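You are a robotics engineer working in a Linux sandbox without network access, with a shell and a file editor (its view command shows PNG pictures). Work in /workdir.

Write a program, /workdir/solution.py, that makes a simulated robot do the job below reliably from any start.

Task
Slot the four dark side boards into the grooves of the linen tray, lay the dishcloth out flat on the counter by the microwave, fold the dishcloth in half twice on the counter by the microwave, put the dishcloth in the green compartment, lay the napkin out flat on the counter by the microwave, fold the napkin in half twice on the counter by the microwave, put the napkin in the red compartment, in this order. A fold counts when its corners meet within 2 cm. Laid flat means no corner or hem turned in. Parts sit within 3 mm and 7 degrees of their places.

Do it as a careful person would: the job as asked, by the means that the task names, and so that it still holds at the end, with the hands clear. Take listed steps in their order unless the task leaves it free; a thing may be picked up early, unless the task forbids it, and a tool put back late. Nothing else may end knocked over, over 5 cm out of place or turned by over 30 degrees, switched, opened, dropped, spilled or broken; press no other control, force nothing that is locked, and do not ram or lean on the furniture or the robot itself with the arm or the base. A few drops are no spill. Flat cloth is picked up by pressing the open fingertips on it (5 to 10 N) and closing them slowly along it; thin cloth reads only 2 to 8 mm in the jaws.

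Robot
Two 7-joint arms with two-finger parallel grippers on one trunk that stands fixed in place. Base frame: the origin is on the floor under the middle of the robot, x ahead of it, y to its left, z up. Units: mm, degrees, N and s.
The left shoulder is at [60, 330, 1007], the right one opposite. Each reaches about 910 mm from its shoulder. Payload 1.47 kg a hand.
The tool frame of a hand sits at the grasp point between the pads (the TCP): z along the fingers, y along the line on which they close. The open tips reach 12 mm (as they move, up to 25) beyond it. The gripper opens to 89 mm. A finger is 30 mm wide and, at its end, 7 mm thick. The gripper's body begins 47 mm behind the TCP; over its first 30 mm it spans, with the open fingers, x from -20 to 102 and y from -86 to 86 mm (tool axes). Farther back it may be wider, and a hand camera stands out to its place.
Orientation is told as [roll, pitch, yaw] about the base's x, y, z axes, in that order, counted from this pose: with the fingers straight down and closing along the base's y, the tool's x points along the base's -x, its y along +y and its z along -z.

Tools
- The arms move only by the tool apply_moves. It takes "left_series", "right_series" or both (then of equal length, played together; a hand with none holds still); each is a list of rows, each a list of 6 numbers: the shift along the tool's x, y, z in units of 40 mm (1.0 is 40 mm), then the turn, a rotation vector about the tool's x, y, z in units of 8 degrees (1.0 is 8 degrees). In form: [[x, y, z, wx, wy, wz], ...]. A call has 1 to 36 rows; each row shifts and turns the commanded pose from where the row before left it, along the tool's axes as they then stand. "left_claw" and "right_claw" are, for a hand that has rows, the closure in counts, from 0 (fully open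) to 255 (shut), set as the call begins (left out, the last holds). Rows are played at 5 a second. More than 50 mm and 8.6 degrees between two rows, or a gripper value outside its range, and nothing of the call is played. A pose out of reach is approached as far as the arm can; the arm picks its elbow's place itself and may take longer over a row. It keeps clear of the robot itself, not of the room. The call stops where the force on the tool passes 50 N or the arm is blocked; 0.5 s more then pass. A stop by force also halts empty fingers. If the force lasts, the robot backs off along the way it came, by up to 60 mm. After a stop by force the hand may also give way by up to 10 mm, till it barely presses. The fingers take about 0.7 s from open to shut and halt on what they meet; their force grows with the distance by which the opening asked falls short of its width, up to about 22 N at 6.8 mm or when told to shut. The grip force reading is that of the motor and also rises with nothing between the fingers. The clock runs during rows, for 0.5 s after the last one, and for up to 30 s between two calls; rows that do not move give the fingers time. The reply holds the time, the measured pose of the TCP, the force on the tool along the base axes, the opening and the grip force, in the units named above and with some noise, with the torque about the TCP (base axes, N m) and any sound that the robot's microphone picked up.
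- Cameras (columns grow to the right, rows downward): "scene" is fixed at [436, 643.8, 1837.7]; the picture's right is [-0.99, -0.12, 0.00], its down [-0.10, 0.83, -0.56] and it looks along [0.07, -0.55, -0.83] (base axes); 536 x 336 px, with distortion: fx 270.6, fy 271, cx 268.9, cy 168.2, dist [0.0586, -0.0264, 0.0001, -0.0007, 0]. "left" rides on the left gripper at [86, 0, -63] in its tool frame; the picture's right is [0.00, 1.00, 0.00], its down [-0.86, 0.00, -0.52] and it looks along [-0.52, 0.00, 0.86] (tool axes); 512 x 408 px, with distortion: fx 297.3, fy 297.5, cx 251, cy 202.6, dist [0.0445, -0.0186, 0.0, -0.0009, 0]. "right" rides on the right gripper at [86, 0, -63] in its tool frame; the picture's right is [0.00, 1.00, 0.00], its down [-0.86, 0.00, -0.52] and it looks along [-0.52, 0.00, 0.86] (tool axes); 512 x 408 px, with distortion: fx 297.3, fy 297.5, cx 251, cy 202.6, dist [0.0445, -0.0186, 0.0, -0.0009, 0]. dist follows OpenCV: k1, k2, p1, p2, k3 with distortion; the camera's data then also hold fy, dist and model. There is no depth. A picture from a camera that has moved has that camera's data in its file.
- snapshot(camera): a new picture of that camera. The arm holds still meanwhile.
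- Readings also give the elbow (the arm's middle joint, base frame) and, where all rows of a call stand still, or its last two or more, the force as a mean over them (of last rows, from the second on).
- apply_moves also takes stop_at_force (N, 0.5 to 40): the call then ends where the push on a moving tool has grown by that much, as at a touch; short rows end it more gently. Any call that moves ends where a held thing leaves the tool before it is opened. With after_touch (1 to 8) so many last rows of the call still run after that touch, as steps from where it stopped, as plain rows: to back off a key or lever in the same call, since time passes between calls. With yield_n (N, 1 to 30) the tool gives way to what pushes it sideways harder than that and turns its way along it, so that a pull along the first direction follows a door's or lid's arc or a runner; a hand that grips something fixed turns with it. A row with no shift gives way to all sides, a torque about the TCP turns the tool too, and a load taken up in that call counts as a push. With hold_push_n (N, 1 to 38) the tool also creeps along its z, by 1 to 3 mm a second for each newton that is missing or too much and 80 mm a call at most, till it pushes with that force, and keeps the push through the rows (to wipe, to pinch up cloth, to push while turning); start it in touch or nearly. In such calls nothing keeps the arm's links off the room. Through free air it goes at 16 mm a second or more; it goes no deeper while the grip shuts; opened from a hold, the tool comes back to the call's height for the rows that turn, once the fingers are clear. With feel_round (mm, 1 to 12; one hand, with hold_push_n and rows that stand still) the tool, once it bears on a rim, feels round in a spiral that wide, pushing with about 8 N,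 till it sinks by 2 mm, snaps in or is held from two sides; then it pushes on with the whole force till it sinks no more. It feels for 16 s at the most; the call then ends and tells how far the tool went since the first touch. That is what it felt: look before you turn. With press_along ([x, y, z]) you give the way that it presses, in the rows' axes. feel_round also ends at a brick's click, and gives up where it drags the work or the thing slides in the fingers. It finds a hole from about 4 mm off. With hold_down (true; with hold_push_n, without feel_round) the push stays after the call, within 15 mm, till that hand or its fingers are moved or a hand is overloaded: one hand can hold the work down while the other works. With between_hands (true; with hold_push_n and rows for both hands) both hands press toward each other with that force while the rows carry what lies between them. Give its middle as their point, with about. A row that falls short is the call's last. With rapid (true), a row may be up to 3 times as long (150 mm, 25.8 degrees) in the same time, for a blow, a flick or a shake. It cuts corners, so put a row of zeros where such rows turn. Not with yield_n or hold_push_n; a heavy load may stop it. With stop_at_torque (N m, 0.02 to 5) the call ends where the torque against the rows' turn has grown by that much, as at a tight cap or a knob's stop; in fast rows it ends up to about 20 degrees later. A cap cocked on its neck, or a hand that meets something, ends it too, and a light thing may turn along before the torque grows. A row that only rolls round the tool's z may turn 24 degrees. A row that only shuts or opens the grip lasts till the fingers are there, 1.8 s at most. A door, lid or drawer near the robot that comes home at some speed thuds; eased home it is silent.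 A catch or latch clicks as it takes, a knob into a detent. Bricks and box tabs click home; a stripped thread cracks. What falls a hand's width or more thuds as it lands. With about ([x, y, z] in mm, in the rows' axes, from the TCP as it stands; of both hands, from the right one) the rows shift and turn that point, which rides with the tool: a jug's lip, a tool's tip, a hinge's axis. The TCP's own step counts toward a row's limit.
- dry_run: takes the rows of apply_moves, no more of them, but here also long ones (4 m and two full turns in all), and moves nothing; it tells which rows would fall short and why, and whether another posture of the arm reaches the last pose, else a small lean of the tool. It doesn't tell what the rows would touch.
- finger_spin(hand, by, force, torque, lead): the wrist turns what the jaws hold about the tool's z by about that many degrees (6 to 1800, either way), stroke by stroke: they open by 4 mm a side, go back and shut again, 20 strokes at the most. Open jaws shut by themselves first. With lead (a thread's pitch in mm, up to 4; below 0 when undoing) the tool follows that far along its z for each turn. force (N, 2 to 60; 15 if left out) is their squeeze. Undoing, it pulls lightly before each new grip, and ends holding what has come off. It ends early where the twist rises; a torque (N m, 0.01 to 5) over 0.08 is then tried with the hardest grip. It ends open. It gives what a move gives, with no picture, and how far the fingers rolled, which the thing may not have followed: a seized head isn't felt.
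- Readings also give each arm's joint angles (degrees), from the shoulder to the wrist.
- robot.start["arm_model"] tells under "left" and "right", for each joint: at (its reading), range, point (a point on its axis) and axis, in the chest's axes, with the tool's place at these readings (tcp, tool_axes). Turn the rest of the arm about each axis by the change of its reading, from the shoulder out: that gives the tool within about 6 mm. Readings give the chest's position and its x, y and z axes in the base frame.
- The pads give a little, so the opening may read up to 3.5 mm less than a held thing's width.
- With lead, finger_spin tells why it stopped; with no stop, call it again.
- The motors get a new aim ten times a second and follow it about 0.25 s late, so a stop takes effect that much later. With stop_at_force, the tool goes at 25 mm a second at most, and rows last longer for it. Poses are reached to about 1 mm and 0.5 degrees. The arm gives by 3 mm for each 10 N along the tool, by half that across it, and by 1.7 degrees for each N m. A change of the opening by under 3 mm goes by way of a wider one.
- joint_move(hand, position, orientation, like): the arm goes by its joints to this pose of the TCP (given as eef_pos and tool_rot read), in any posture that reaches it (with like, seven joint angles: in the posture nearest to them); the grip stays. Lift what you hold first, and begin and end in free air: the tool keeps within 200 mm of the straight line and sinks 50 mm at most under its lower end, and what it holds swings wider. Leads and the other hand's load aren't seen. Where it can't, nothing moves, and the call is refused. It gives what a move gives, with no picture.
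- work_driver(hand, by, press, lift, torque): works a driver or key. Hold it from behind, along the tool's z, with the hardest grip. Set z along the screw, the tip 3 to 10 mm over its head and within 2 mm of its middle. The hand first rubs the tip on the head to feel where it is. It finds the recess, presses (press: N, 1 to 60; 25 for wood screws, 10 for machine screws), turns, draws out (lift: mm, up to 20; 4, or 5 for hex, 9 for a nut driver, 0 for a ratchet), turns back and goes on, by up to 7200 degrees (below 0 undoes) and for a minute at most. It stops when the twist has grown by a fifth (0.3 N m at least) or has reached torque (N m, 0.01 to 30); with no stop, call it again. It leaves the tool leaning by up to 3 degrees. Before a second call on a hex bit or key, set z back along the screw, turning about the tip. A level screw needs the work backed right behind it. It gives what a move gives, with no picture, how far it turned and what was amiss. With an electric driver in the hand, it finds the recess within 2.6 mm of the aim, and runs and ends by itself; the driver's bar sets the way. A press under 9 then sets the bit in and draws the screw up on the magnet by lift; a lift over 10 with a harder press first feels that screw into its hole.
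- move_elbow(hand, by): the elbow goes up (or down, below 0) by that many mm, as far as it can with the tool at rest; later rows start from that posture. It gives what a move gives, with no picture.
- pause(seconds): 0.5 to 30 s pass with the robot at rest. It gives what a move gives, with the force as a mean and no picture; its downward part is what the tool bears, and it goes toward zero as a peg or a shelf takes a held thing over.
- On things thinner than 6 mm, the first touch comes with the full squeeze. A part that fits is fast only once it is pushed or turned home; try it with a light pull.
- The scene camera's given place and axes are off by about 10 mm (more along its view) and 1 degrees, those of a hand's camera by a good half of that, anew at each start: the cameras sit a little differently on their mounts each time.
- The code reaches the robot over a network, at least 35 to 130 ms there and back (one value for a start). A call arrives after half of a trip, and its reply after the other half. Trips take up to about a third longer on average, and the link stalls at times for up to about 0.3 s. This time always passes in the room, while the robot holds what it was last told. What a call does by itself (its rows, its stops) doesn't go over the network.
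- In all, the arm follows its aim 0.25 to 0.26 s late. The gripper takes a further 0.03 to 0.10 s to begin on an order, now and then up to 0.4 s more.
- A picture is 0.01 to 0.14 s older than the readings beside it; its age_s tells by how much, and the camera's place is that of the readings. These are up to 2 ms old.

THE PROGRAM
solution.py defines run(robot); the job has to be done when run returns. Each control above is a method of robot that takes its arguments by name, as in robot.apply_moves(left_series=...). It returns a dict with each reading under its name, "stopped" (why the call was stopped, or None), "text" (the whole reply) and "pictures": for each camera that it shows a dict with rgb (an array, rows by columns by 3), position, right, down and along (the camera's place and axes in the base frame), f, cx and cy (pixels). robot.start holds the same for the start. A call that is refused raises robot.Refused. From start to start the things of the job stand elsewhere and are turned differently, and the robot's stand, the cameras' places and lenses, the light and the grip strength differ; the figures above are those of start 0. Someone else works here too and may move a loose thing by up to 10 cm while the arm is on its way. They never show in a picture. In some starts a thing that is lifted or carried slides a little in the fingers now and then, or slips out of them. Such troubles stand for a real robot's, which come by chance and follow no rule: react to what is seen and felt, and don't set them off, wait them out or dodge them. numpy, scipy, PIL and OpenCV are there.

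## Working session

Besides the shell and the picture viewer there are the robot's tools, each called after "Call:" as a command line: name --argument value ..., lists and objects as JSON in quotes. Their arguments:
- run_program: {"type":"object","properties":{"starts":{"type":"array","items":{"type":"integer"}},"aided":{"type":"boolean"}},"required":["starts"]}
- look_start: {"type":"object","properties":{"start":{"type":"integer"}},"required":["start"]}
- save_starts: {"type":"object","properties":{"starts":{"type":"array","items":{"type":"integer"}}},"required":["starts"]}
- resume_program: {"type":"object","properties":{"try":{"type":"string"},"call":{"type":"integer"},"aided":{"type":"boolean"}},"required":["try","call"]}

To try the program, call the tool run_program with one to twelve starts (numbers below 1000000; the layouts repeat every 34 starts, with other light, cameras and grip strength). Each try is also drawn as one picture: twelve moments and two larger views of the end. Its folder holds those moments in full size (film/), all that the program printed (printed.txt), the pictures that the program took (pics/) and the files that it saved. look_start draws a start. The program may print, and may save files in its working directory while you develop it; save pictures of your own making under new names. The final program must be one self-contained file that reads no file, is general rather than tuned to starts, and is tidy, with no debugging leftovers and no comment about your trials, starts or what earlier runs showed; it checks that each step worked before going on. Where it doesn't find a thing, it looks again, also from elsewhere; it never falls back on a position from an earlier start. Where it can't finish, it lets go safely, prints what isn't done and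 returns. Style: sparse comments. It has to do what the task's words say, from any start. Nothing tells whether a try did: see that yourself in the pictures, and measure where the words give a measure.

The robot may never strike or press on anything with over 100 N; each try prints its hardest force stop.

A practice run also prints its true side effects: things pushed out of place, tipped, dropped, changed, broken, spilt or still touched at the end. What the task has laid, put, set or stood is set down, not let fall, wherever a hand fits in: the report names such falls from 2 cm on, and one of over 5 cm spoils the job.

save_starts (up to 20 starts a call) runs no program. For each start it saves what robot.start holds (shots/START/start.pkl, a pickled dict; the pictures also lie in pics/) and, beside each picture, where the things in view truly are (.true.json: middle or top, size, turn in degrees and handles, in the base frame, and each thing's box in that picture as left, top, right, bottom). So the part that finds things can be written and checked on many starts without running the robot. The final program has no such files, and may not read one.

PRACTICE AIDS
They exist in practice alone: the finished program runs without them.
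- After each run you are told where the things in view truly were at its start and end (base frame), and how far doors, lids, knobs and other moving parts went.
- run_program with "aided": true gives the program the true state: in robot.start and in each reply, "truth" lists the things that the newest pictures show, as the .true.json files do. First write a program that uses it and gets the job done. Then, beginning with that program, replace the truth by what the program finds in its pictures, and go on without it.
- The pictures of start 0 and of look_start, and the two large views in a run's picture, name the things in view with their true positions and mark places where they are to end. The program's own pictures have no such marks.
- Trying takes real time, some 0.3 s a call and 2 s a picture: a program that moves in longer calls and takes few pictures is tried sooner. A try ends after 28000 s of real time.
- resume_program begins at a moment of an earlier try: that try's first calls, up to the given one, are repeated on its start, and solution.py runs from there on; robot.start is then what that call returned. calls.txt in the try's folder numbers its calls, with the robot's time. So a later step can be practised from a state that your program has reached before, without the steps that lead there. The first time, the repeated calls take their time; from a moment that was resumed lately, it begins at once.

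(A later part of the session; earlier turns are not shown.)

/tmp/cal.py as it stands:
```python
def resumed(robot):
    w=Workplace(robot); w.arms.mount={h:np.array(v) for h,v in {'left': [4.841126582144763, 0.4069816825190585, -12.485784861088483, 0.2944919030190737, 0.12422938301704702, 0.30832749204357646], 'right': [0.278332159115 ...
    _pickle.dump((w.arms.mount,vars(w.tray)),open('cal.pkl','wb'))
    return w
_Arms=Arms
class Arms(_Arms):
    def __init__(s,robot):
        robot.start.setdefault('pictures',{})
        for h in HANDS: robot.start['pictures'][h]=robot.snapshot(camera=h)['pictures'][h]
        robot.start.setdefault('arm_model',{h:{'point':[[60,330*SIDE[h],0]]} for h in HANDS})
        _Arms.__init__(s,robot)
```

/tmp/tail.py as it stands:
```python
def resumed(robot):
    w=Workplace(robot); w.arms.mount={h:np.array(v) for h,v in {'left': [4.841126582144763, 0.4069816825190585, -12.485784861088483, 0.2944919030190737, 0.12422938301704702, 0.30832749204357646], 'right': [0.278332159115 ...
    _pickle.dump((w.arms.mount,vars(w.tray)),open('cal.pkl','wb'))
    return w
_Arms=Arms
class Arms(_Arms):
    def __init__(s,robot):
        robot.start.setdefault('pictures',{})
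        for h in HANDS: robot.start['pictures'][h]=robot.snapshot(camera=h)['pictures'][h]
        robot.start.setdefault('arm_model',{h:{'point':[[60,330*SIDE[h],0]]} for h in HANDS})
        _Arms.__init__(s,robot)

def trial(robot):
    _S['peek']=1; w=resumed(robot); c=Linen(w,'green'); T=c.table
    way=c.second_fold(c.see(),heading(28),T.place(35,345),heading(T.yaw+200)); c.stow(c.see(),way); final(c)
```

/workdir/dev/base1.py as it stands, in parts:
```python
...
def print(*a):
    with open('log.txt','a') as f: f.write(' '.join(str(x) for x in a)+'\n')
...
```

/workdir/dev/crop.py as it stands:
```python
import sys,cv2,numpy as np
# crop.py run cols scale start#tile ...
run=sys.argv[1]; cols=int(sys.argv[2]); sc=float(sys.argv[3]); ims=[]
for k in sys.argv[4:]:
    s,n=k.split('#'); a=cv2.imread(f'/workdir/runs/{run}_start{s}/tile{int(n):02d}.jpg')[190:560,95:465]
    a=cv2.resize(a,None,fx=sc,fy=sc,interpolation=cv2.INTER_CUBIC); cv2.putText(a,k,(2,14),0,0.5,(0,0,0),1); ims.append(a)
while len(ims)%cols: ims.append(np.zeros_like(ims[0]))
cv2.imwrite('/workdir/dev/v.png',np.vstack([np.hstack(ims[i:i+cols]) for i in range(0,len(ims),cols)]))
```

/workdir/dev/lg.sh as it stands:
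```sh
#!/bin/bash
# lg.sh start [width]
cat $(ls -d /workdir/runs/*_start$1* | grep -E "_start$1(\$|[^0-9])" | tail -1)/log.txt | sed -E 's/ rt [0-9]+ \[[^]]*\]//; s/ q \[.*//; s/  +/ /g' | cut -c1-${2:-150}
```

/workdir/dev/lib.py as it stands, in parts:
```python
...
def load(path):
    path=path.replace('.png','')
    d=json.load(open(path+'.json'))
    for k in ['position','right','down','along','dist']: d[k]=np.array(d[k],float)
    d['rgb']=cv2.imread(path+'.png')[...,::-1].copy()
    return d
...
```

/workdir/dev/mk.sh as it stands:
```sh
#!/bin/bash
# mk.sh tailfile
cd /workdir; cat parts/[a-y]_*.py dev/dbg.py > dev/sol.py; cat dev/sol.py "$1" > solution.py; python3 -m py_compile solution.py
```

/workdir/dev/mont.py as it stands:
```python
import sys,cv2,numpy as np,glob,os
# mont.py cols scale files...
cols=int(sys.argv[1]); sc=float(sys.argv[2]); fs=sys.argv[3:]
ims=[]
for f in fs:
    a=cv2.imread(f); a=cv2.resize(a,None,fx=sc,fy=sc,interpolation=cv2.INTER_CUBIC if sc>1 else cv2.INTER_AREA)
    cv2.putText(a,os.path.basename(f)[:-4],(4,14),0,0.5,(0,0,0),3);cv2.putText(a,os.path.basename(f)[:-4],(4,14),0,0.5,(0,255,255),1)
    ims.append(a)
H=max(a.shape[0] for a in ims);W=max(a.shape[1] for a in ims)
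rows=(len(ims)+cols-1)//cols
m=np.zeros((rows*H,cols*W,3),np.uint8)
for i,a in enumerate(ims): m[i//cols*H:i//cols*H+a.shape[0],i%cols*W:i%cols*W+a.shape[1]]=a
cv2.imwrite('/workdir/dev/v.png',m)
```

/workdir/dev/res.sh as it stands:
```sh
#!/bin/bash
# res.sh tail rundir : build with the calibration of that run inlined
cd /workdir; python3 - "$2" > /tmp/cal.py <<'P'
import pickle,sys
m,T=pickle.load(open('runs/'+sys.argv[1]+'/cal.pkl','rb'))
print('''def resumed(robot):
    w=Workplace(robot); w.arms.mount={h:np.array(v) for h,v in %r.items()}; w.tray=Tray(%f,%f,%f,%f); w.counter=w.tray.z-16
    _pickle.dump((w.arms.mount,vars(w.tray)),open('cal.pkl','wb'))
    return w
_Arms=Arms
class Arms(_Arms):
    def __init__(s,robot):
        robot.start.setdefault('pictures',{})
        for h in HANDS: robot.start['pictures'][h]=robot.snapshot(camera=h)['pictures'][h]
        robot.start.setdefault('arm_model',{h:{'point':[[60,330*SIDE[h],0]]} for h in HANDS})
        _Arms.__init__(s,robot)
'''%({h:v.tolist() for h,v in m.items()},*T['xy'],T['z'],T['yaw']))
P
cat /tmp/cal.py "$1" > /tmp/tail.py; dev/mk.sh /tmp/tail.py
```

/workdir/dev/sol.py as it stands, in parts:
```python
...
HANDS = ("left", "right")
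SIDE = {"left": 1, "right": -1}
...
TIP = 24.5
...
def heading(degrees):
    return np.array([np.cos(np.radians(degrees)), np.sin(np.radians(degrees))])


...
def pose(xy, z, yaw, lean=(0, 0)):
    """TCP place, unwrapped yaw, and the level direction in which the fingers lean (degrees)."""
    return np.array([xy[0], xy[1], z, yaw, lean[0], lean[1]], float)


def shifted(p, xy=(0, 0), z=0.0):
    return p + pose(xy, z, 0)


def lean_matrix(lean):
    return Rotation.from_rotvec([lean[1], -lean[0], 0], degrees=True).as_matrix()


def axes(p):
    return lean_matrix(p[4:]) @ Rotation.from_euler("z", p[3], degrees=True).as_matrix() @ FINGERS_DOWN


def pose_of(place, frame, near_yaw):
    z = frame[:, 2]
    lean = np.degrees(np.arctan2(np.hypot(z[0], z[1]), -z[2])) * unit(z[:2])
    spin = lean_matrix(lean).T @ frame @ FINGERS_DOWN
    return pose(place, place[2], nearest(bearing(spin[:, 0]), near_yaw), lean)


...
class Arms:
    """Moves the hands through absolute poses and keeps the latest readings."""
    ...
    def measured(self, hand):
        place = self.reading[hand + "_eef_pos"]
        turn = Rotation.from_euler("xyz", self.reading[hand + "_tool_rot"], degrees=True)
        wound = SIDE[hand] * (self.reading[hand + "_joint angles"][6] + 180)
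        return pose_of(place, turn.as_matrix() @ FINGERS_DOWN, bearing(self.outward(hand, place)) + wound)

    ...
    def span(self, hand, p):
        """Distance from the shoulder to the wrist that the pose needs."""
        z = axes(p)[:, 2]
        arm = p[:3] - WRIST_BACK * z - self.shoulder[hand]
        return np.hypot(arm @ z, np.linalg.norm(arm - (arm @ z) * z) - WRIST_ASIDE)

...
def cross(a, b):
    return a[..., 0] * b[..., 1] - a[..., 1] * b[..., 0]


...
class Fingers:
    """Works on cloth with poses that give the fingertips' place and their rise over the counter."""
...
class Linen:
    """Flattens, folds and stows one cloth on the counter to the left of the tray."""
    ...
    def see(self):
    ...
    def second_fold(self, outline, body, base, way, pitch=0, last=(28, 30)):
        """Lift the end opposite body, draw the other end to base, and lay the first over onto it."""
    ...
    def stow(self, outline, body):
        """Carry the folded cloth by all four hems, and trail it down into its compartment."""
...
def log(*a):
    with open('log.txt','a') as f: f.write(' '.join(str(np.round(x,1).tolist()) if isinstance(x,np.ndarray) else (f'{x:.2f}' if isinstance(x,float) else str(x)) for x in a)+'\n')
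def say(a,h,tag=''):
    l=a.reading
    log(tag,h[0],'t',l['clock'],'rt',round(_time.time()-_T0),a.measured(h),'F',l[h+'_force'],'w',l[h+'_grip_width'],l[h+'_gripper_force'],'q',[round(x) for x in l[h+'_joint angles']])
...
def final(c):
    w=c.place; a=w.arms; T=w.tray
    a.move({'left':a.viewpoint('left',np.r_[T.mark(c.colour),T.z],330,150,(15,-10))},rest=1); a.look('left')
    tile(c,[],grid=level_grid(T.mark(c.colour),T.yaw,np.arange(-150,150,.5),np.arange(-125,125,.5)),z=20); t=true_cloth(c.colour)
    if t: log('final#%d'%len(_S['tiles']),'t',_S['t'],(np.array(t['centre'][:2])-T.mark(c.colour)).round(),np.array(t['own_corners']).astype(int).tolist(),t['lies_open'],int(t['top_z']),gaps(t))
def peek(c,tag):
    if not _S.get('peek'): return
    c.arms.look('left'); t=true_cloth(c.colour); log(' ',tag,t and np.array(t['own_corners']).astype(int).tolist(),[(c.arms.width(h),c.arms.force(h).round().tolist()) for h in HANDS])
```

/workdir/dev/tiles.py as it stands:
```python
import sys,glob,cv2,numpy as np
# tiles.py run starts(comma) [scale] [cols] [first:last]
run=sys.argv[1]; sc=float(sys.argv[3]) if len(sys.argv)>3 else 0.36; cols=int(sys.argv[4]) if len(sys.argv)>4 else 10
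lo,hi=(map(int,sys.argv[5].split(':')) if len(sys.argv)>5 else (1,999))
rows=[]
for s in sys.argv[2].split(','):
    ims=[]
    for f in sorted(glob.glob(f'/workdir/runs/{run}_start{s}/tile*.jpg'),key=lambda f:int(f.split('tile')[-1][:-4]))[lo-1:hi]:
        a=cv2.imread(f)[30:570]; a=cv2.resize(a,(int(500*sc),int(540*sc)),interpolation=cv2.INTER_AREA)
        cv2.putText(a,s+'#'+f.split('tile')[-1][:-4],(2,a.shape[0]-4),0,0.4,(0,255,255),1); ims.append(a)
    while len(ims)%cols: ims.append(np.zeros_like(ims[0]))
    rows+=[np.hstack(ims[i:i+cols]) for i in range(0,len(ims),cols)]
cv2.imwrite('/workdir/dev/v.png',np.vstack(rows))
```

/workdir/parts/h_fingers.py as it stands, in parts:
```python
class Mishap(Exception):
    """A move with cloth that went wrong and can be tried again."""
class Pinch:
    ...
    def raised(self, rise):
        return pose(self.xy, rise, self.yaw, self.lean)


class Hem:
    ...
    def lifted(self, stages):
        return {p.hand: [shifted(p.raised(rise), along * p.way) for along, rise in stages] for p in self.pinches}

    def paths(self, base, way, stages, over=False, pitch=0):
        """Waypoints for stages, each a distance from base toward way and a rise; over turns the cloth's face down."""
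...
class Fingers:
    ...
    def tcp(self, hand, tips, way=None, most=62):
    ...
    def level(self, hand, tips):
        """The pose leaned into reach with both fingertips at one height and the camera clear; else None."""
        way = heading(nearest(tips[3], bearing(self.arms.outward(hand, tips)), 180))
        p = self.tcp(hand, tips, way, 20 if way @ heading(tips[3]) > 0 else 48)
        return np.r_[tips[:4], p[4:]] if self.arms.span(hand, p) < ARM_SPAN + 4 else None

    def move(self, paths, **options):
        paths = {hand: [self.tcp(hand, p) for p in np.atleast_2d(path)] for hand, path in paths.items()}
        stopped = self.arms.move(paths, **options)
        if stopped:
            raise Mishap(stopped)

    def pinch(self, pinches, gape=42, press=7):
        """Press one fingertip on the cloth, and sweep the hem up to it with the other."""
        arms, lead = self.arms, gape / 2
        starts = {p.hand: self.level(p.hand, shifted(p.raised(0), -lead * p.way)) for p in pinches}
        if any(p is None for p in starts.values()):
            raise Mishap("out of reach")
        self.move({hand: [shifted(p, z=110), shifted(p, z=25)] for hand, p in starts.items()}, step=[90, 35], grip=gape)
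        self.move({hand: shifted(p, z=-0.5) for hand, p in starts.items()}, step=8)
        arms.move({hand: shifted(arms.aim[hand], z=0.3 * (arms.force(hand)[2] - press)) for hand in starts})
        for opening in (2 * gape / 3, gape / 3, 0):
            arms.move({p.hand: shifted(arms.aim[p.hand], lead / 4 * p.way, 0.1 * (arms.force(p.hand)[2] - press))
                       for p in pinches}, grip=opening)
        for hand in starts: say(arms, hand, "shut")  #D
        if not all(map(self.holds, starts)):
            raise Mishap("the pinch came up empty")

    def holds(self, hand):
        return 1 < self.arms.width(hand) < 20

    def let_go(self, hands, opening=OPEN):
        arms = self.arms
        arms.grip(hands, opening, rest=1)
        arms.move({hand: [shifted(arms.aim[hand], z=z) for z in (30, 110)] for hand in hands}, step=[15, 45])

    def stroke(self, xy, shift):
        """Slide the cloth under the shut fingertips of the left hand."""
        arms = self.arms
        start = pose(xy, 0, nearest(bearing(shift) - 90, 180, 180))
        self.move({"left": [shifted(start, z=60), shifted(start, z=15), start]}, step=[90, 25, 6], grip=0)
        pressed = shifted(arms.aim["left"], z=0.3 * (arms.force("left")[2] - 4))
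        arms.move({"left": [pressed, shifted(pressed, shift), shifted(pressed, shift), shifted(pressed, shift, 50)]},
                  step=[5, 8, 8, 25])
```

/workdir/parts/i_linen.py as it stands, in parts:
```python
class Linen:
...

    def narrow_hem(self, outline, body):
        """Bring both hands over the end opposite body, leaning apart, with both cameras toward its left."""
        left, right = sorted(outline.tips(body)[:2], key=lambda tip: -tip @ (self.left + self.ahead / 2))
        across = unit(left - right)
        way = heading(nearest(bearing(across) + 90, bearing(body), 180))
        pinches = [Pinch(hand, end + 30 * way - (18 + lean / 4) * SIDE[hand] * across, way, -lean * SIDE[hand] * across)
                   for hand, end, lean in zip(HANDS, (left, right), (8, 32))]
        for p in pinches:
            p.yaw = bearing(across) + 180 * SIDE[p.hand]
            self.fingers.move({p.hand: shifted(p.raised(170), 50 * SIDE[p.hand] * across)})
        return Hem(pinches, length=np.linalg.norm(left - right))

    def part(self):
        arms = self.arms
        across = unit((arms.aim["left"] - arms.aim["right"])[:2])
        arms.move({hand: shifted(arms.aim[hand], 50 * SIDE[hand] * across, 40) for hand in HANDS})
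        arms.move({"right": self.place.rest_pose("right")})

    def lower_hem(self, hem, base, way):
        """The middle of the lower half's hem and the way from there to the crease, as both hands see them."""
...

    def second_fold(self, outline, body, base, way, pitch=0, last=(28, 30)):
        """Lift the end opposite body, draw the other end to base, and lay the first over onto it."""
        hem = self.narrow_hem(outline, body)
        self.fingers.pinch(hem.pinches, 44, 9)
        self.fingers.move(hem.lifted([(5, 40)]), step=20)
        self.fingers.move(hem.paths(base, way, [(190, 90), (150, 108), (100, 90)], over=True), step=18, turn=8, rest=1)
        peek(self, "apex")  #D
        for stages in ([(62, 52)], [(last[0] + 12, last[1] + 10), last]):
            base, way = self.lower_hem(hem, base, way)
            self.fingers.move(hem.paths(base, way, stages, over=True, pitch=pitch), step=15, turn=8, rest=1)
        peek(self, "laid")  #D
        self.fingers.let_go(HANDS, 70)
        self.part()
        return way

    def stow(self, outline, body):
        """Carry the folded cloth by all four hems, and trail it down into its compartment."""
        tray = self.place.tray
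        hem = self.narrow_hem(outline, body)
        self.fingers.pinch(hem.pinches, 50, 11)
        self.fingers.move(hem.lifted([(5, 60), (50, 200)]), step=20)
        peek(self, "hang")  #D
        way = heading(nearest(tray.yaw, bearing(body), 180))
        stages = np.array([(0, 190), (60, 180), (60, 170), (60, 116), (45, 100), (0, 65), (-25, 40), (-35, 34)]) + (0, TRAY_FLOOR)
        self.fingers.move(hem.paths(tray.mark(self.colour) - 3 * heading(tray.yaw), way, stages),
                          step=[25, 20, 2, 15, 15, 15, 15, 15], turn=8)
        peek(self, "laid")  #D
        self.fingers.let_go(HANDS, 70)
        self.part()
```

View /workdir/dev/v.png

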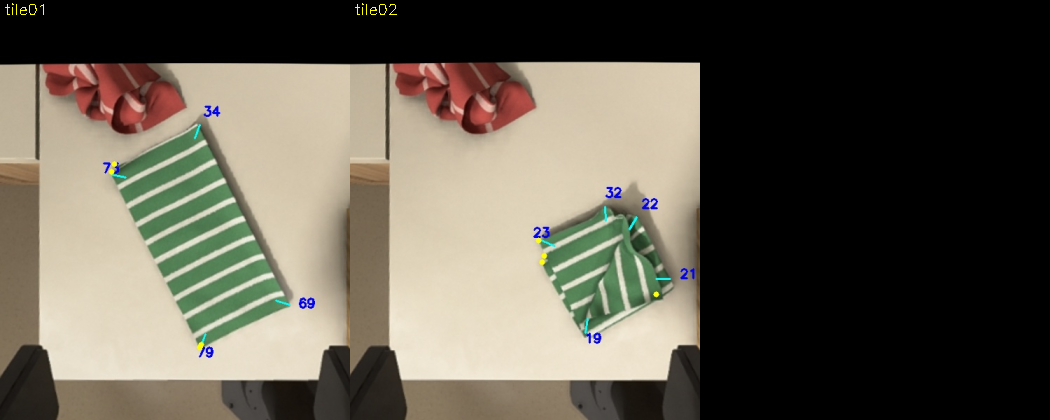

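```bash
cd /workdir && python3 - <<'P'
s=open('parts/h_fingers.py').read()
i=s.index('    def pinch('); j=s.index('    def holds(')
s=s[:i]+'''    def pinch(self, pinches, gape=42, press=7):
        """Press one fingertip on the cloth and one on the counter, and sweep the hem up with that one."""
        arms = self.arms
        starts = {p.hand: self.level(p.hand, shifted(p.raised(0), -gape / 2 * p.way)) for p in pinches}
        if any(p is None for p in starts.values()):
            raise Mishap("out of reach")
        self.move({hand: [shifted(p, z=110), shifted(p, z=25)] for hand, p in starts.items()}, step=[90, 35], grip=gape)
        self.move(starts, step=8)
        for turn in range(6):
            tilts = {p.hand: 1.5 * (turn > 0 and self.inner_share(p, gape) > 0.6) for p in pinches}
            log("   share", [(round(self.inner_share(p, gape), 2), arms.force(p.hand)[2], round(arms.measured(p.hand)[2] - self.tcp(p.hand, starts[p.hand])[2], 1)) for p in pinches].__repr__().replace("np.float64", ""))  #D
            if turn and not any(tilts.values()):
                break
            arms.move({p.hand: self.bearing_down(p, 0.3, press, 0, tilts[p.hand]) for p in pinches})
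        for opening in (2 * gape / 3, gape / 3, 0):
            arms.move({p.hand: self.bearing_down(p, 0.1, press, gape / 8, 0) for p in pinches}, grip=opening)
            log("   closing", [(round(self.inner_share(p, opening), 2), arms.force(p.hand)[2], round(arms.measured(p.hand)[2] - self.tcp(p.hand, starts[p.hand])[2], 1)) for p in pinches].__repr__().replace("np.float64", ""))  #D
        for hand in starts: say(arms, hand, "shut")  #D
        if not all(map(self.holds, starts)):
            raise Mishap("the pinch came up empty")

    def inner_share(self, pinch, gape):
        """The part of the push that the fingertip on the cloth bears."""
        arms, hand = self.arms, pinch.hand
        force = arms.force(hand)
        moment = 1000 * np.array(arms.reading[hand + "_moment"]) - np.cross(TIP * axes(arms.aim[hand])[:, 2], force)
        return 0.5 + cross(moment, pinch.way) / (max(force[2], 1) * (gape + 7))

    def bearing_down(self, pinch, gain, press, sweep, tilt):
        """The hand's next pose: nearer to the wanted push, and with the outer fingertip tilted down."""
        aim = self.arms.aim[pinch.hand]
        rise = gain * (self.arms.force(pinch.hand)[2] - press) - 0.2 * tilt
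        place = aim[:3] + np.r_[(sweep - np.radians(tilt) * TIP) * pinch.way, rise]
        return pose_of(place, lean_matrix(tilt * pinch.way) @ axes(aim), aim[3])

'''+s[j:]
open('parts/h_fingers.py','w').write(s)
P
cat > dev/t_e11.py <<'P'
def trial(robot):
    _S['peek']=1; w=resumed(robot); c=Linen(w,'green'); T=c.table
    way=c.second_fold(c.see(),heading(28),T.place(5,300),heading(T.yaw+185),last=(42,30)); c.stow(c.see(),way); final(c)
P
dev/res.sh dev/t_e11.py 024_start3
cat > dev/show.sh <<'P'
#!/bin/bash
# show.sh start [cols] [scale]
cd /workdir; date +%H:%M; dev/lg.sh $1 170 | tr -d '()'; python3 dev/mont.py ${2:-3} ${3:-0.7} $(ls -d runs/*_start$1 | tail -1)/tile*.jpg
P
chmod +x dev/show.sh
```

```text
(no output)
```

Call:
resume_program --try "026_start3" --call 80 --aided true

```text
start 3: the program ran to its end; ended at 199 s after 55 calls; force stops 0; side effects: none; picture: runs/031_start3/film.png
truly, at the start (base frame, mm): side board middle [530.0, -336.0, 942.0], turned 5.0 degrees; side board middle [533.0, -370.0, 942.0], turned 5.0 degrees; side board middle [536.0, -404.0, 942.0], turned 5.0 degrees; side board middle [539.0, -438.0, 942.0], turned 5.0 degrees; dishcloth middle [681.0, 200.0, 929.0], its own corners [[641.0, 293.0, 929.0], [749.0, 229.0, 911.0], [743.0, 196.0, 920.0], [566.0, 221.0, 911.0]], 26% lying open; counter by the microwave top [680.0, 300.0, 910.0], turned -90.0 degrees; green compartment top [552.0, -192.0, 926.0], turned -90.0 degrees; napkin middle [825.0, 443.0, 933.0], its own corners [[836.0, 419.0, 911.0], [801.0, 338.0, 913.0], [846.0, 374.0, 911.0], [826.0, 527.0, 911.0]], 20% lying open; red compartment top [552.0, 2.0, 926.0], turned -90.0 degrees; linen tray middle [555.0, -95.0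, 933.0], turned -90.0 degrees; slotted rack middle [535.0, -387.0, 918.0], turned -85.0 degrees
truly, at the end (base frame, mm): side board middle [530.0, -336.0, 942.0], turned 5.0 degrees; side board middle [533.0, -370.0, 942.0], turned 5.0 degrees; side board middle [536.0, -404.0, 942.0], turned 5.0 degrees; side board middle [539.0, -438.0, 942.0], turned 5.0 degrees; dishcloth middle [558.0, -195.0, 932.0], its own corners [[633.0, -130.0, 927.0], [520.0, -244.0, 937.0], [622.0, -131.0, 953.0], [634.0, -123.0, 931.0]], 26% lying open; counter by the microwave top [680.0, 300.0, 910.0], turned -90.0 degrees; green compartment top [552.0, -192.0, 926.0], turned -90.0 degrees; napkin middle [825.0, 443.0, 933.0], its own corners [[836.0, 419.0, 911.0], [801.0, 338.0, 913.0], [846.0, 374.0, 911.0], [826.0, 527.0, 911.0]], 20% lying open; red compartment top [552.0, 2.0, 926.0], turned -90.0 degrees; linen tray middle [555.0, -95.0, 933.0], turned -90.0 degrees; slotted rack middle [535.0, -387.0, 918.0], turned -85.0 degrees; cheddar strip middle [507.0, -522.0, 920.0], turned -2.0 degrees; cheddar strip middle [603.0, -522.0, 920.0], turned 2.0 degrees; ham strip middle [507.0, -594.0, 921.0], turned -2.0 degrees; bread slice middle [762.0, -219.0, 928.0]; bread slice middle [760.0, -63.0, 928.0]
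truly, parts that move: microwave power dial turns from 0 (shut) to 180 (open) degrees: 180 at the start, 180 to 180 on the way, 180 at the end; microwave timer dial turns from 0 (shut) to 300 (open) degrees: 0 at the start, 0 to 0 on the way, 0 at the end; microwave door turns from 0 (shut) to 100 (open) degrees: 0 at the start, 0 to 0 on the way, 0 at the end; left cabinet drawer slides from 0 (shut) to 475 (open) mm: 0 at the start, 0 to 0 on the way, 0 at the end; middle cabinet drawer slides from 0 (shut) to 475 (open) mm: 0 at the start, 0 to 0 on the way, 0 at the end
```

```bash
/workdir/dev/show.sh 3
```

```text
18:07
see#1 t 123.70 38931 [[719, 440, 912], [461, 316, 913], [457, 318, 915], [708, 444, 915]] 0.51 925 GAP2 4 12
 share [1.0, 2.1, 0.7, 0.49, 0.5, 4.9]
 share [1.18, 5.3, 0.3, 0.41, -0.2, 2.4]
 share [0.96, 5.2, -0.4, 0.18, -0.3, -0.1]
 share [0.19, 7.0, -0.4, 0.97, 4.0, -0.4]
 share [0.13, 6.6, -0.5, 0.11, 6.0, -0.7]
 closing [0.35, 11.3, 0.7, 0.37, 7.3, 0.2]
 closing [0.75, 12.2, 1.1, 0.75, 6.7, 0.4]
 closing [0.68, 8.8, 1.0, 1.33, 6.1, 0.2]
shut l t 139.40 F [-1.3, -1.6, 8.8] w 2.40 28.00
shut r t 139.40 F [-1.6, 0.9, 6.1] w 4.50 27.40
 apex [[558, 301, 912], [432, 135, 942], [452, 265, 1001], [547, 306, 915]] [2.4, [-0.0, -1.0, -1.0], 4.5, [1.0, -0.0, -0.0]]
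 mid l [555.0, 298.0] [-4.0, 25.0] [[558, 301, 912], [547, 306, 915]]
 mid r [604.0, 176.0] [-42.0, 37.0] []
 mid l [554.0, 299.0] [2.0, -2.0] [[558, 301, 912], [547, 305, 915]]
 mid r [602.0, 174.0] [1.0, 2.0] []
 laid [[556, 304, 912], [498, 153, 925], [512, 286, 942], [545, 307, 915]] [2.4, [0.0, -0.0, -0.0], 4.5, [0.0, 0.0, -0.0]]
see#2 t 159.10 19636 [[556, 303, 911], [498, 153, 922], [540, 296, 934], [547, 308, 913]] 0.27 952 
 share [0.83, 1.4, 0.8, -0.01, -0.7, 3.6]
 share [1.09, 4.6, 0.3, 1.3, 2.6, 1.2]
 share [0.98, 9.1, -0.7, 1.01, 5.8, 1.0]
 share [0.78, 9.6, -1.1, 1.04, 7.1, 0.8]
 share [0.34, 8.8, -1.0, 1.06, 9.5, 0.1]
 share [0.18, 8.7, -1.0, 1.03, 9.3, 0.1]
 closing [0.23, 11.9, 0.8, 0.89, 10.2, 1.4]
 closing [0.72, 12.8, 1.1, 0.93, 11.3, 2.4]
 closing [1.76, 14.9, 1.9, 1.11, 11.2, 2.2]
shut l t 176.00 F [2.3, 0.7, 14.9] w 7.50 20.20
shut r t 176.00 F [1.9, 1.2, 11.2] w 7.20 13.60
 hang [[475, 268, 1110], [492, 149, 1045], [471, 268, 1145], [471, 276, 1116]] [5.5, [0.0, -2.0, -2.0], 4.7, [-1.0, 2.0, -1.0]]
 laid [[588, -131, 962], [520, -244, 939], [583, -132, 999], [588, -122, 968]] [5.5, [0.0, -0.0, 0.0], 4.7, [1.0, -0.0, 0.0]]
final#3 t 198.50 [4.0, -2.0] [[633, -130, 927], [520, -244, 937], [622, -131, 953], [634, -123, 931]] 0.26 965 
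```

View /workdir/dev/v.png

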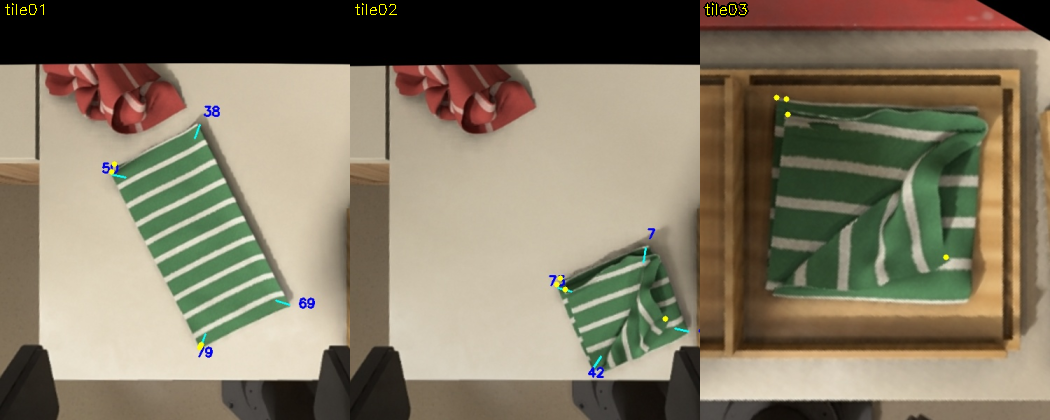

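```bash
cd /workdir && python3 - <<'P'
s=open('parts/i_linen.py').read()
s=s.replace('def narrow_hem(self, outline, body):','def narrow_hem(self, outline, body, bite):').replace('end + 30 * way -','end + bite * way -')
i=s.index('    def second_fold('); j=s.index('    def stow(')
s=s[:i]+'''    def second_fold(self, outline, body, base, way, bite=44):
        hem = self.narrow_hem(outline, body, bite)
        self.fingers.pinch(hem.pinches, bite + 10, 12)
        peek(self, "shut")  #D
        self.fingers.move(hem.lifted([(5, 50), (40, 200)]), step=25)
        self.fingers.move(hem.paths(base, way, [(-70, 262), (-70, 252)]), step=[25, 2], turn=8)
        peek(self, "hang")  #D
        self.fingers.move(hem.paths(base, way, [(-55, 228), (30, 190), (175, 110), (120, 62)]), step=18, turn=8, rest=1)
        for stages in ([(78, 44)], [(bite + 12, 38), (bite, 28)]):
            base, way = self.lower_hem(hem, base, way)
            self.fingers.move(hem.paths(base, way, stages), step=15, turn=8, rest=1)
        peek(self, "laid")  #D
        self.fingers.let_go(HANDS, 80)
        self.part()
        return way

'''+s[j:]
s=s.replace('''self.narrow_hem(outline, body)
        self.fingers.pinch(hem.pinches, 50, 11)''','''self.narrow_hem(outline, body, 46)
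        self.fingers.pinch(hem.pinches, 56, 12)''')
s=s.replace("(60, 116), (45, 100), (0, 65), (-25, 40), (-35, 34)","(60, 104), (48, 88), (10, 60), (-15, 38), (-25, 30)")
open('parts/i_linen.py','w').write(s)
s=open('parts/h_fingers.py').read()
s=s.replace('1.5 * (turn > 0 and self.inner_share(p, gape) > 0.6)','1.0 * (arms.force(p.hand)[2] > press / 2 and self.inner_share(p, gape) > 0.8)')
s=s.replace('if turn and not any(tilts.values()):','if not any(tilts.values()) and min(arms.force(hand)[2] for hand in starts) > 0.7 * press:').replace('for turn in range(6)','for _ in range(8)')
open('parts/h_fingers.py','w').write(s)
P
cat > dev/t_e11.py <<'P'
def trial(robot):
    _S['peek']=1; w=resumed(robot); c=Linen(w,'green'); T=c.table
    way=c.second_fold(c.see(),heading(28),T.place(-90,330),heading(T.yaw+20)); c.stow(c.see(),way); final(c)
P
dev/res.sh dev/t_e11.py 024_start3
```

```text
(no output)
```

Call:
resume_program --try "026_start3" --call 80 --aided true

```text
start 3: the program ran to its end; ended at 205 s after 57 calls; force stops 0; side effects: none; picture: runs/032_start3/film.png
truly, at the start (base frame, mm): side board middle [530.0, -336.0, 942.0], turned 5.0 degrees; side board middle [533.0, -370.0, 942.0], turned 5.0 degrees; side board middle [536.0, -404.0, 942.0], turned 5.0 degrees; side board middle [539.0, -438.0, 942.0], turned 5.0 degrees; dishcloth middle [681.0, 200.0, 929.0], its own corners [[641.0, 293.0, 929.0], [749.0, 229.0, 911.0], [743.0, 196.0, 920.0], [566.0, 221.0, 911.0]], 26% lying open; counter by the microwave top [680.0, 300.0, 910.0], turned -90.0 degrees; green compartment top [552.0, -192.0, 926.0], turned -90.0 degrees; napkin middle [825.0, 443.0, 933.0], its own corners [[836.0, 419.0, 911.0], [801.0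, 338.0, 913.0], [846.0, 374.0, 911.0], [826.0, 527.0, 911.0]], 20% lying open; red compartment top [552.0, 2.0, 926.0], turned -90.0 degrees; linen tray middle [555.0, -95.0, 933.0], turned -90.0 degrees; slotted rack middle [535.0, -387.0, 918.0], turned -85.0 degrees
truly, at the end (base frame, mm): side board middle [530.0, -336.0, 942.0], turned 5.0 degrees; side board middle [533.0, -370.0, 942.0], turned 5.0 degrees; side board middle [536.0, -404.0, 942.0], turned 5.0 degrees; side board middle [539.0, -438.0, 942.0], turned 5.0 degrees; dishcloth middle [553.0, -197.0, 935.0], its own corners [[505.0, -121.0, 927.0], [503.0, -125.0, 927.0], [504.0, -122.0, 929.0], [540.0, -192.0, 927.0]], 24% lying open; counter by the microwave top [680.0, 300.0, 910.0], turned -90.0 degrees; green compartment top [552.0, -192.0, 926.0], turned -90.0 degrees; napkin middle [825.0, 443.0, 933.0], its own corners [[836.0, 419.0, 911.0], [801.0, 338.0, 913.0], [846.0, 374.0, 911.0], [826.0, 527.0, 911.0]], 20% lying open; red compartment top [552.0, 2.0, 926.0], turned -90.0 degrees; linen tray middle [555.0, -95.0, 933.0], turned -90.0 degrees; slotted rack middle [535.0, -387.0, 918.0], turned -85.0 degrees; cheddar strip middle [507.0, -522.0, 920.0], turned -2.0 degrees; cheddar strip middle [603.0, -522.0, 920.0], turned 2.0 degrees; ham strip middle [507.0, -594.0, 921.0], turned -2.0 degrees; bread slice middle [762.0, -219.0, 928.0]; bread slice middle [760.0, -63.0, 928.0]
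truly, parts that move: microwave power dial turns from 0 (shut) to 180 (open) degrees: 180 at the start, 180 to 180 on the way, 180 at the end; microwave timer dial turns from 0 (shut) to 300 (open) degrees: 0 at the start, 0 to 0 on the way, 0 at the end; microwave door turns from 0 (shut) to 100 (open) degrees: 0 at the start, 0 to 0 on the way, 0 at the end; left cabinet drawer slides from 0 (shut) to 475 (open) mm: 0 at the start, 0 to 0 on the way, 0 at the end
```

```bash
/workdir/dev/show.sh 3
```

```text
18:16
see#1 t 123.70 38944 [[719, 440, 912], [461, 316, 913], [457, 318, 915], [708, 444, 915]] 0.51 925 GAP2 4 12
 share [0.41, 0.1, -0.4, 0.6, 0.5, 4.7]
 share [1.16, 4.5, -1.2, 0.43, -0.2, 1.2]
 share [1.16, 5.3, -1.6, 1.34, 1.5, -1.8]
 share [1.0, 8.0, -2.4, 0.89, 5.5, -2.2]
 share [0.59, 10.2, -2.4, 0.9, 6.5, -2.2]
 share [0.45, 11.3, -2.4, 0.44, 10.0, -2.2]
 closing [0.5, 14.6, -0.5, 0.37, 13.2, -0.2]
 closing [0.32, 15.4, 0.4, 0.81, 11.6, 0.5]
 closing [0.79, 16.1, 0.8, 1.18, 12.5, 0.2]
shut l t 140.80 F [-2.1, -0.7, 16.1] w 8.10 21.20
shut r t 140.80 F [-0.5, 0.4, 12.5] w 4.20 28.00
 shut [[712, 438, 912], [495, 326, 913], [493, 329, 921], [700, 442, 915]] [8.1, [-2.0, -1.0, 16.0], 4.2, [-0.0, 0.0, 12.0]]
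 hang [[387, 273, 916], [375, 271, 1166], [374, 274, 1173], [385, 282, 927]] [4.0, [-0.0, -0.0, 0.0], 4.2, [-1.0, 1.0, -1.0]]
 mid l [437.0, 288.0] [-7.0, -9.0] [[437, 294, 917], [445, 303, 915]]
 mid r [488.0, 169.0] [0.0, -0.0] []
 mid l [439.0, 289.0] [2.0, -4.0] [[437, 294, 917], [445, 303, 915]]
 mid r [489.0, 169.0] [1.0, 4.0] []
 laid [[437, 294, 917], [479, 304, 941], [478, 307, 949], [445, 303, 915]] [4.0, [-0.0, -0.0, 0.0], 4.2, [-0.0, -0.0, 0.0]]
see#2 t 165.60 17649 [[436, 295, 913], [446, 288, 916], [444, 294, 917], [445, 303, 912]] 0.26 931 GAP4 15
 share [1.05, 2.8, 0.9, 0.06, 0.1, 3.5]
 share [0.99, 3.7, -0.1, 1.36, 0.6, 0.3]
 share [0.9, 6.6, -1.0, 0.87, 3.5, -0.6]
 share [1.03, 7.4, -1.9, 1.08, 5.7, -1.1]
 share [0.56, 10.7, -2.2, 1.03, 6.9, -1.6]
 share [0.52, 10.0, -2.2, 0.63, 9.3, -2.0]
 closing [0.54, 15.5, 0.1, 0.52, 11.9, 0.0]
 closing [0.76, 18.5, 2.7, 0.81, 12.4, 1.0]
SHORT [521.0, 198.0, 926.0, -68.0, -11.0, 30.0] r t 182.00 F [-1.4, -0.7, 12.8] w 9.10 28.30
 closing [1.84, 14.1, 2.7, 1.36, 12.8, 2.1]
shut l t 182.00 F [-1.1, -1.0, 14.1] w 7.50 15.20
shut r t 182.00 F [-1.4, -0.7, 12.8] w 9.10 28.30
SHORT [569.0, 215.0, 1138.0, -68.0, -0.0, 42.0] r t 185.40 F [-0.3, 1.8, -0.5] w 7.50 24.20
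 hang [[526, 331, 1111], [529, 323, 1118], [526, 330, 1119], [533, 246, 1031]] [6.3, [0.0, -2.0, -1.0], 7.5, [-0.0, 2.0, -0.0]]
 laid [[525, -126, 960], [525, -134, 967], [524, -127, 968], [540, -192, 927]] [5.7, [-1.0, -1.0, 1.0], 7.5, [1.0, 1.0, 1.0]]
final#3 t 205.00 [-1.0, -4.0] [[505, -121, 927], [503, -125, 927], [504, -122, 929], [540, -192, 927]] 0.24 950 GAP4 79
```

View /workdir/dev/v.png

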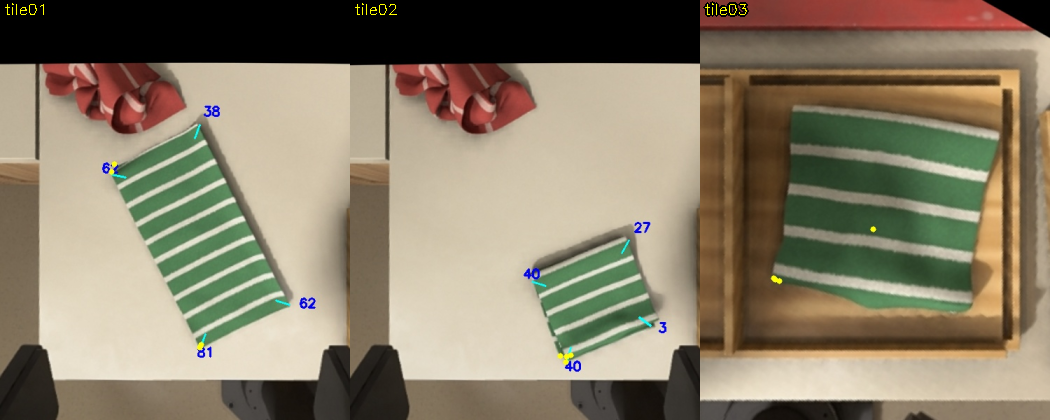

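```bash
cd /workdir && grep -E "^shut|SHORT" runs/032_start3/log.txt | cut -c1-210; sed -n '1,3p' runs/032_start3/calls.txt | cut -c1-300; grep -i -E "clear|short|reach|itself" runs/032_start3/calls.txt | head -5 | cut -c1-300; ls runs/032_start3/film runs/032_start3/pics | tr '\n' ' '
```

```text
shut l t 140.80 rt 55 [501.4, 316.5, 937.8, 295.4, 5.2, -6.8] F [-2.1, -0.7, 16.1] w 8.10 21.20 q [22, -7, -23, 131, 5, 51, 112]
shut r t 140.80 rt 55 [546.3, 221.7, 939.6, -63.7, -12.7, 30.1] F [-0.5, 0.4, 12.5] w 4.20 28.00 q [58, 59, -45, 49, 71, 83, -95]
SHORT [521.0, 198.0, 926.0, -68.0, -11.0, 30.0] r t 182.00 rt 185 [522.8, 200.4, 941.5, -67.3, -10.8, 31.0] F [-1.4, -0.7, 12.8] w 9.10 28.30 q [68, 49, -48, 69, 69, 77, -98]
shut l t 182.00 rt 185 [483.8, 292.2, 939.7, 292.0, 5.8, -6.7] F [-1.1, -1.0, 14.1] w 7.50 15.20 q [27, -12, -24, 135, 2, 50, 114]
shut r t 182.00 rt 185 [522.8, 200.4, 941.5, -67.3, -10.8, 31.0] F [-1.4, -0.7, 12.8] w 9.10 28.30 q [68, 49, -48, 69, 69, 77, -98]
SHORT [569.0, 215.0, 1138.0, -68.0, -0.0, 42.0] r t 185.40 rt 202 [570.1, 217.2, 1126.1, -68.1, -0.8, 41.4] F [-0.3, 1.8, -0.5] w 7.50 24.20 q [56, 47, -46, 44, 70, 80, -87]
1 2.7 s apply_moves
2 5.0 s apply_moves
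3 5.1 s snapshot
runs/032_start3/film: 00_122s.png 01_129s.png 02_137s.png 03_137s.png 04_147s.png 05_156s.png 06_166s.png 07_175s.png 08_185s.png 09_185s.png 10_196s.png 11_205s.png  runs/032_start3/pics: 103_left.json 103_left.png 104_left.json 104_left.png 105_right.json 105_right.png 107_left.json 107_left.png 122_left.json 122_left.png 126_left.json 126_left.png 128_left.json 128_left.png 129_right.json 129_right.png 131_left.json 131_left.png 132_right.json 132_right.png 135_left.json 135_left.png 142_left.json 142_left.png 158_left.json 158_left.png 162_left.json 162_left.png 168_left.json 168_left.png 
```

```bash
cd /workdir && python3 dev/tiles.py 024 0,3 0.3 12; python3 - <<'P'
import re,glob,numpy as np,ast
for s in (0,3,5,14):
    out=[]
    for l in open(f'/workdir/runs/024_start{s}/log.txt'):
        m=re.match(r'see#(\d+).*?(\[\[.*\]\]) ([\d.]+)',l)
        if m and float(m[3])>0.9:
            c=np.array(ast.literal_eval(m[2])); out.append((int(m[1]),m[3],np.linalg.norm(c-np.roll(c,1,0),axis=1).round().astype(int).tolist()))
    print(s,out[:1],out[-3:])
P
```

```text
0 [(6, '0.97', [267, 269, 283, 255])] [(10, '1.00', [280, 283, 288, 283]), (21, '0.94', [279, 245, 269, 270]), (22, '0.95', [278, 263, 289, 277])]
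3 [(4, '0.98', [278, 285, 276, 280])] [(4, '0.98', [278, 285, 276, 280])]
5 [(5, '0.98', [279, 285, 281, 275])] [(10, '0.92', [239, 280, 248, 266]), (11, '0.93', [251, 284, 254, 279]), (12, '0.94', [255, 285, 254, 283])]
14 [(9, '0.98', [281, 273, 271, 281])] [(21, '0.93', [259, 246, 249, 291]), (22, '0.93', [258, 245, 250, 292]), (24, '0.93', [245, 243, 247, 294])]
```

View /workdir/dev/v.png

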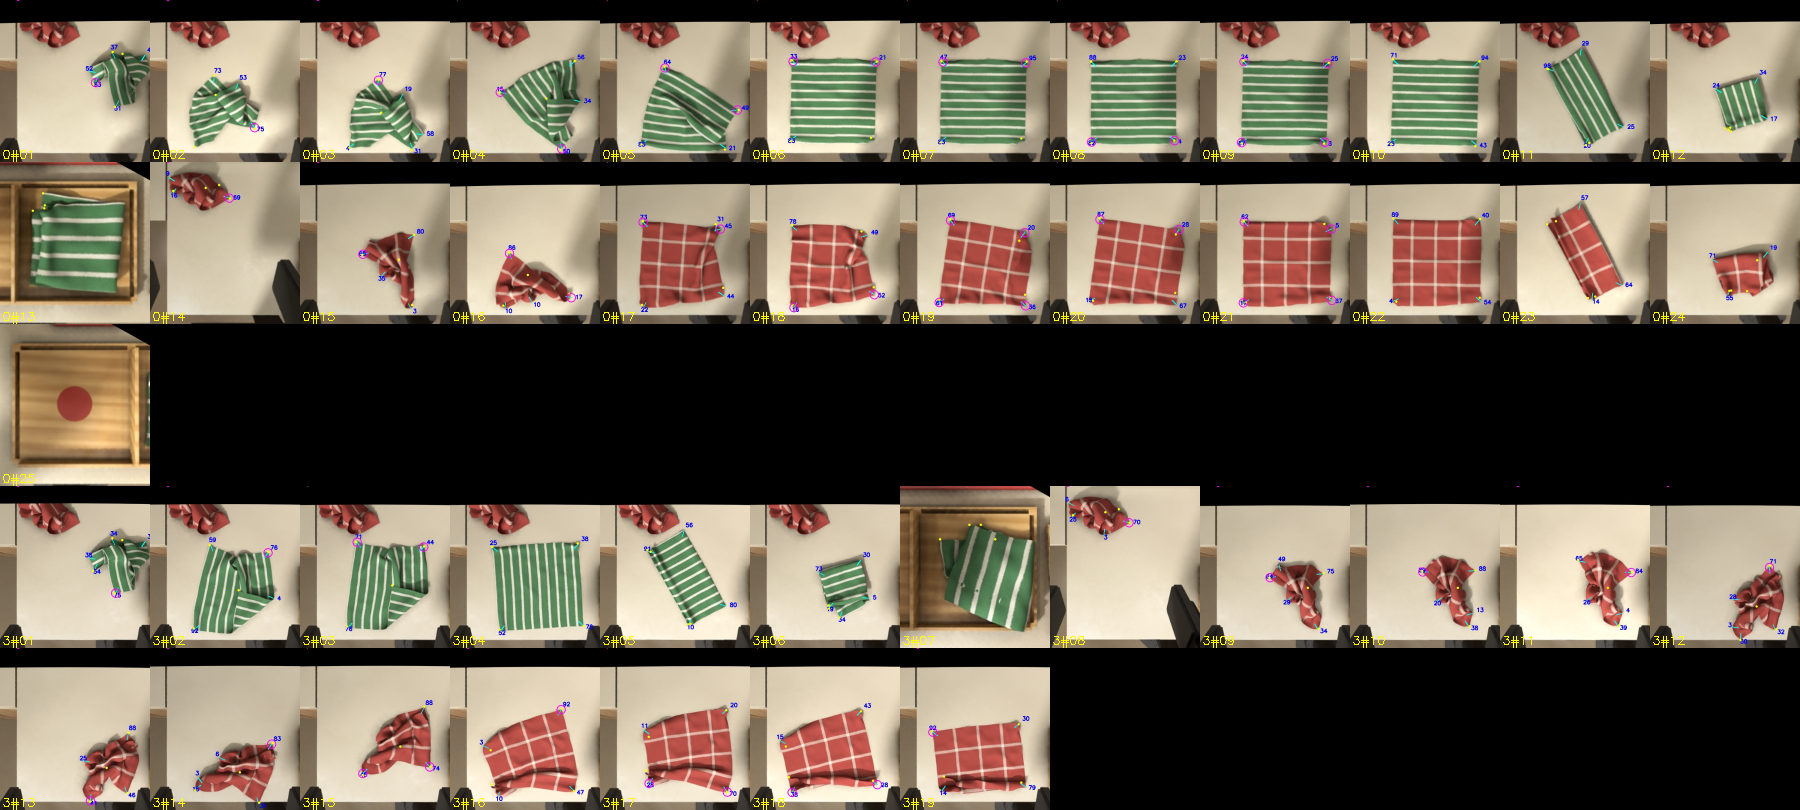

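```bash
cd /workdir && cat dev/lib.py | head -45; cat > /tmp/reach.py <<'P'
import sys; sys.path.insert(0,'/workdir/dev')
from sol import *
a=Arms.__new__(Arms); a.shoulder={h:np.array([60,330*SIDE[h],1007.]) for h in HANDS}
f=Fingers.__new__(Fingers); f.arms=a; f.counter=910
for off in ((0,0),(50,50),(0,100),(-50,-50),(50,0)):
    T=np.array([505,-145])+off; r=[]
    for xy in ((157,294),(142,279),(135,270)):
        for way in (90,0):
            p=f.tcp('right',pose(T+xy,0,way-180),heading(way),70); r.append((round(np.linalg.norm(p[4:])),round(a.span('right',p))))
    print(off,r)
P
python3 /tmp/reach.py; grep -h "^shut r" runs/024_start3/log.txt | cut -c1-130 | head -4; python3 - <<'P'
import json,glob,collections
c=collections.Counter()
for s in range(34):
    for f in glob.glob(f'/workdir/shots/{s}/pics/*.true.json'):
        d=json.load(open(f)); d=d if isinstance(d,list) else d['things']
        t=[t for t in d if t['name']=='linen tray']
        if t: c[(t[0]['centre'][0]-505,t[0]['centre'][1]+145,t[0]['yaw'])]+=1; break
print(c)
P
python3 dev/crop.py 024 3 1.3 0#22 14#24 3#17
```

```text
import json,pickle,numpy as np,cv2
from scipy.spatial.transform import Rotation as Rot
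def load(path):
    path=path.replace('.png','')
    d=json.load(open(path+'.json'))
    for k in ['position','right','down','along','dist']: d[k]=np.array(d[k],float)
    d['rgb']=cv2.imread(path+'.png')[...,::-1].copy()
    return d
def proj(p,X):
    R=np.array([p['right'],p['down'],p['along']])
    c=(np.asarray(X,float)-p['position'])@R.T
    z=np.maximum(c[...,2],1e-3)
    x=c[...,0]/z;y=c[...,1]/z;r=x*x+y*y
    k1,k2,p1,p2,k3=p['dist']
    rr=np.minimum(r,2.0)
    g=1+k1*rr+k2*rr*rr+k3*rr**3
    u=x*g+2*p1*x*y+p2*(r+2*x*x);v=y*g+p1*(r+2*y*y)+2*p2*x*y
    o=np.stack([u*p['f']+p['cx'],v*p['fy']+p['cy']],-1)
    o[r>3]=-1e4
    return o
def ortho(p,z,x0,x1,y0,y1,res=1.0,grid=50):
    xs=np.arange(x0,x1,res);ys=np.arange(y0,y1,res)
    X,Y=np.meshgrid(xs,ys,indexing='ij')
    uv=proj(p,np.stack([X,Y,np.full_like(X,z)],-1)).astype(np.float32)
    o=cv2.remap(p['rgb'],uv[...,0],uv[...,1],cv2.INTER_CUBIC)
    if grid:
        for x in range(int(np.ceil(x0/grid))*grid,int(x1),grid):
            r=int((x-x0)/res);o[r,::6]=(0,0,255);cv2.putText(o,str(x),(0,r-2),0,0.35,(0,0,255),1)
        for y in range(int(np.ceil(y0/grid))*grid,int(y1),grid):
            c=int((y-y0)/res);o[::6,c]=(0,0,255);cv2.putText(o,str(y),(c+2,10),0,0.35,(0,0,255),1)
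    return o
def save(a,f='/workdir/dev/v.png'): cv2.imwrite(f,a[...,::-1] if a.ndim==3 else a)
def draw(view,o,grid,z=912,marks=()):
    g=grid[::-1,::-1]; im=view.sample(view.rgb,g,z).copy()
    e0=g[1,0]-g[0,0]; e1=g[0,1]-g[0,0]
    px=lambda p:(int(round((p-g[0,0])@e1/(e1@e1))),int(round((p-g[0,0])@e0/(e0@e0))))
    for q in ([o] if not isinstance(o,list) else o):
        if q is None: continue
        for p in q.points[::2]: cv2.circle(im,px(p),0,(255,255,0),-1)
        for c in q.corners[:6]:
            cv2.line(im,px(c.xy),px(c.xy+20*c.inward),(0,255,255),1); cv2.putText(im,'%.2f/%d'%(c.score,c.angle),px(c.xy-12*c.inward),0,0.38,(0,0,255),1)
    for m in marks: cv2.drawMarker(im,px(np.array(m[:2])),(255,0,255),0,7)
    return im
(0, 0) [(29, 635), (22, 635), (21, 635), (16, 635), (17, 635), (13, 635)]
(50, 50) [(70, 637), (47, 634), (52, 636), (38, 635), (46, 635), (34, 635)]
(0, 100) [(54, 634), (50, 635), (43, 634), (40, 636), (38, 635), (36, 634)]
(-50, -50) [(4, 635), (3, 636), (0, 627), (0, 627), (0, 616), (0, 616)]
(50, 0) [(52, 635), (33, 635), (40, 635), (27, 634), (35, 635), (24, 633)]
shut r t 66.40 rt 144 [694.7, 185.9, 934.5, -89.3, 2.7, 67.8] F [1.4, 0.1, 5.0] w 2.80 7.00 q [33, 61, -10, 52, 87, 58, -106]
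shut r t 91.70 rt 216 [482.9, 180.6, 936.2, -86.4, 0.2, 0.0] F [-0.7, 0.2, 6.4] w 2.70 5.50 q [77, 53, -53, 60, 40, 84, -60]
shut r t 121.40 rt 312 [536.7, 214.6, 938.6, -241.0, -2.0, 14.0] F [-2.2, 0.7, 6.0] w 4.40 8.70 q [66, 61, -56, 46, 60, 84, 90]
shut r t 275.70 rt 820 [552.5, 185.4, 937.1, -96.0, 2.3, 6.4] F [-0.5, 0.0, 5.3] w 2.50 3.90 q [63, 58, -45, 46, 41, 81, -52]
Counter({(0.0, 0.0, -90.0): 19, (50.0, 50.0, -90.0): 7, (-50.0, 50.0, -90.0): 3, (-50.0, -50.0, -90.0): 1, (0.0, 100.0, -90.0): 1})
```

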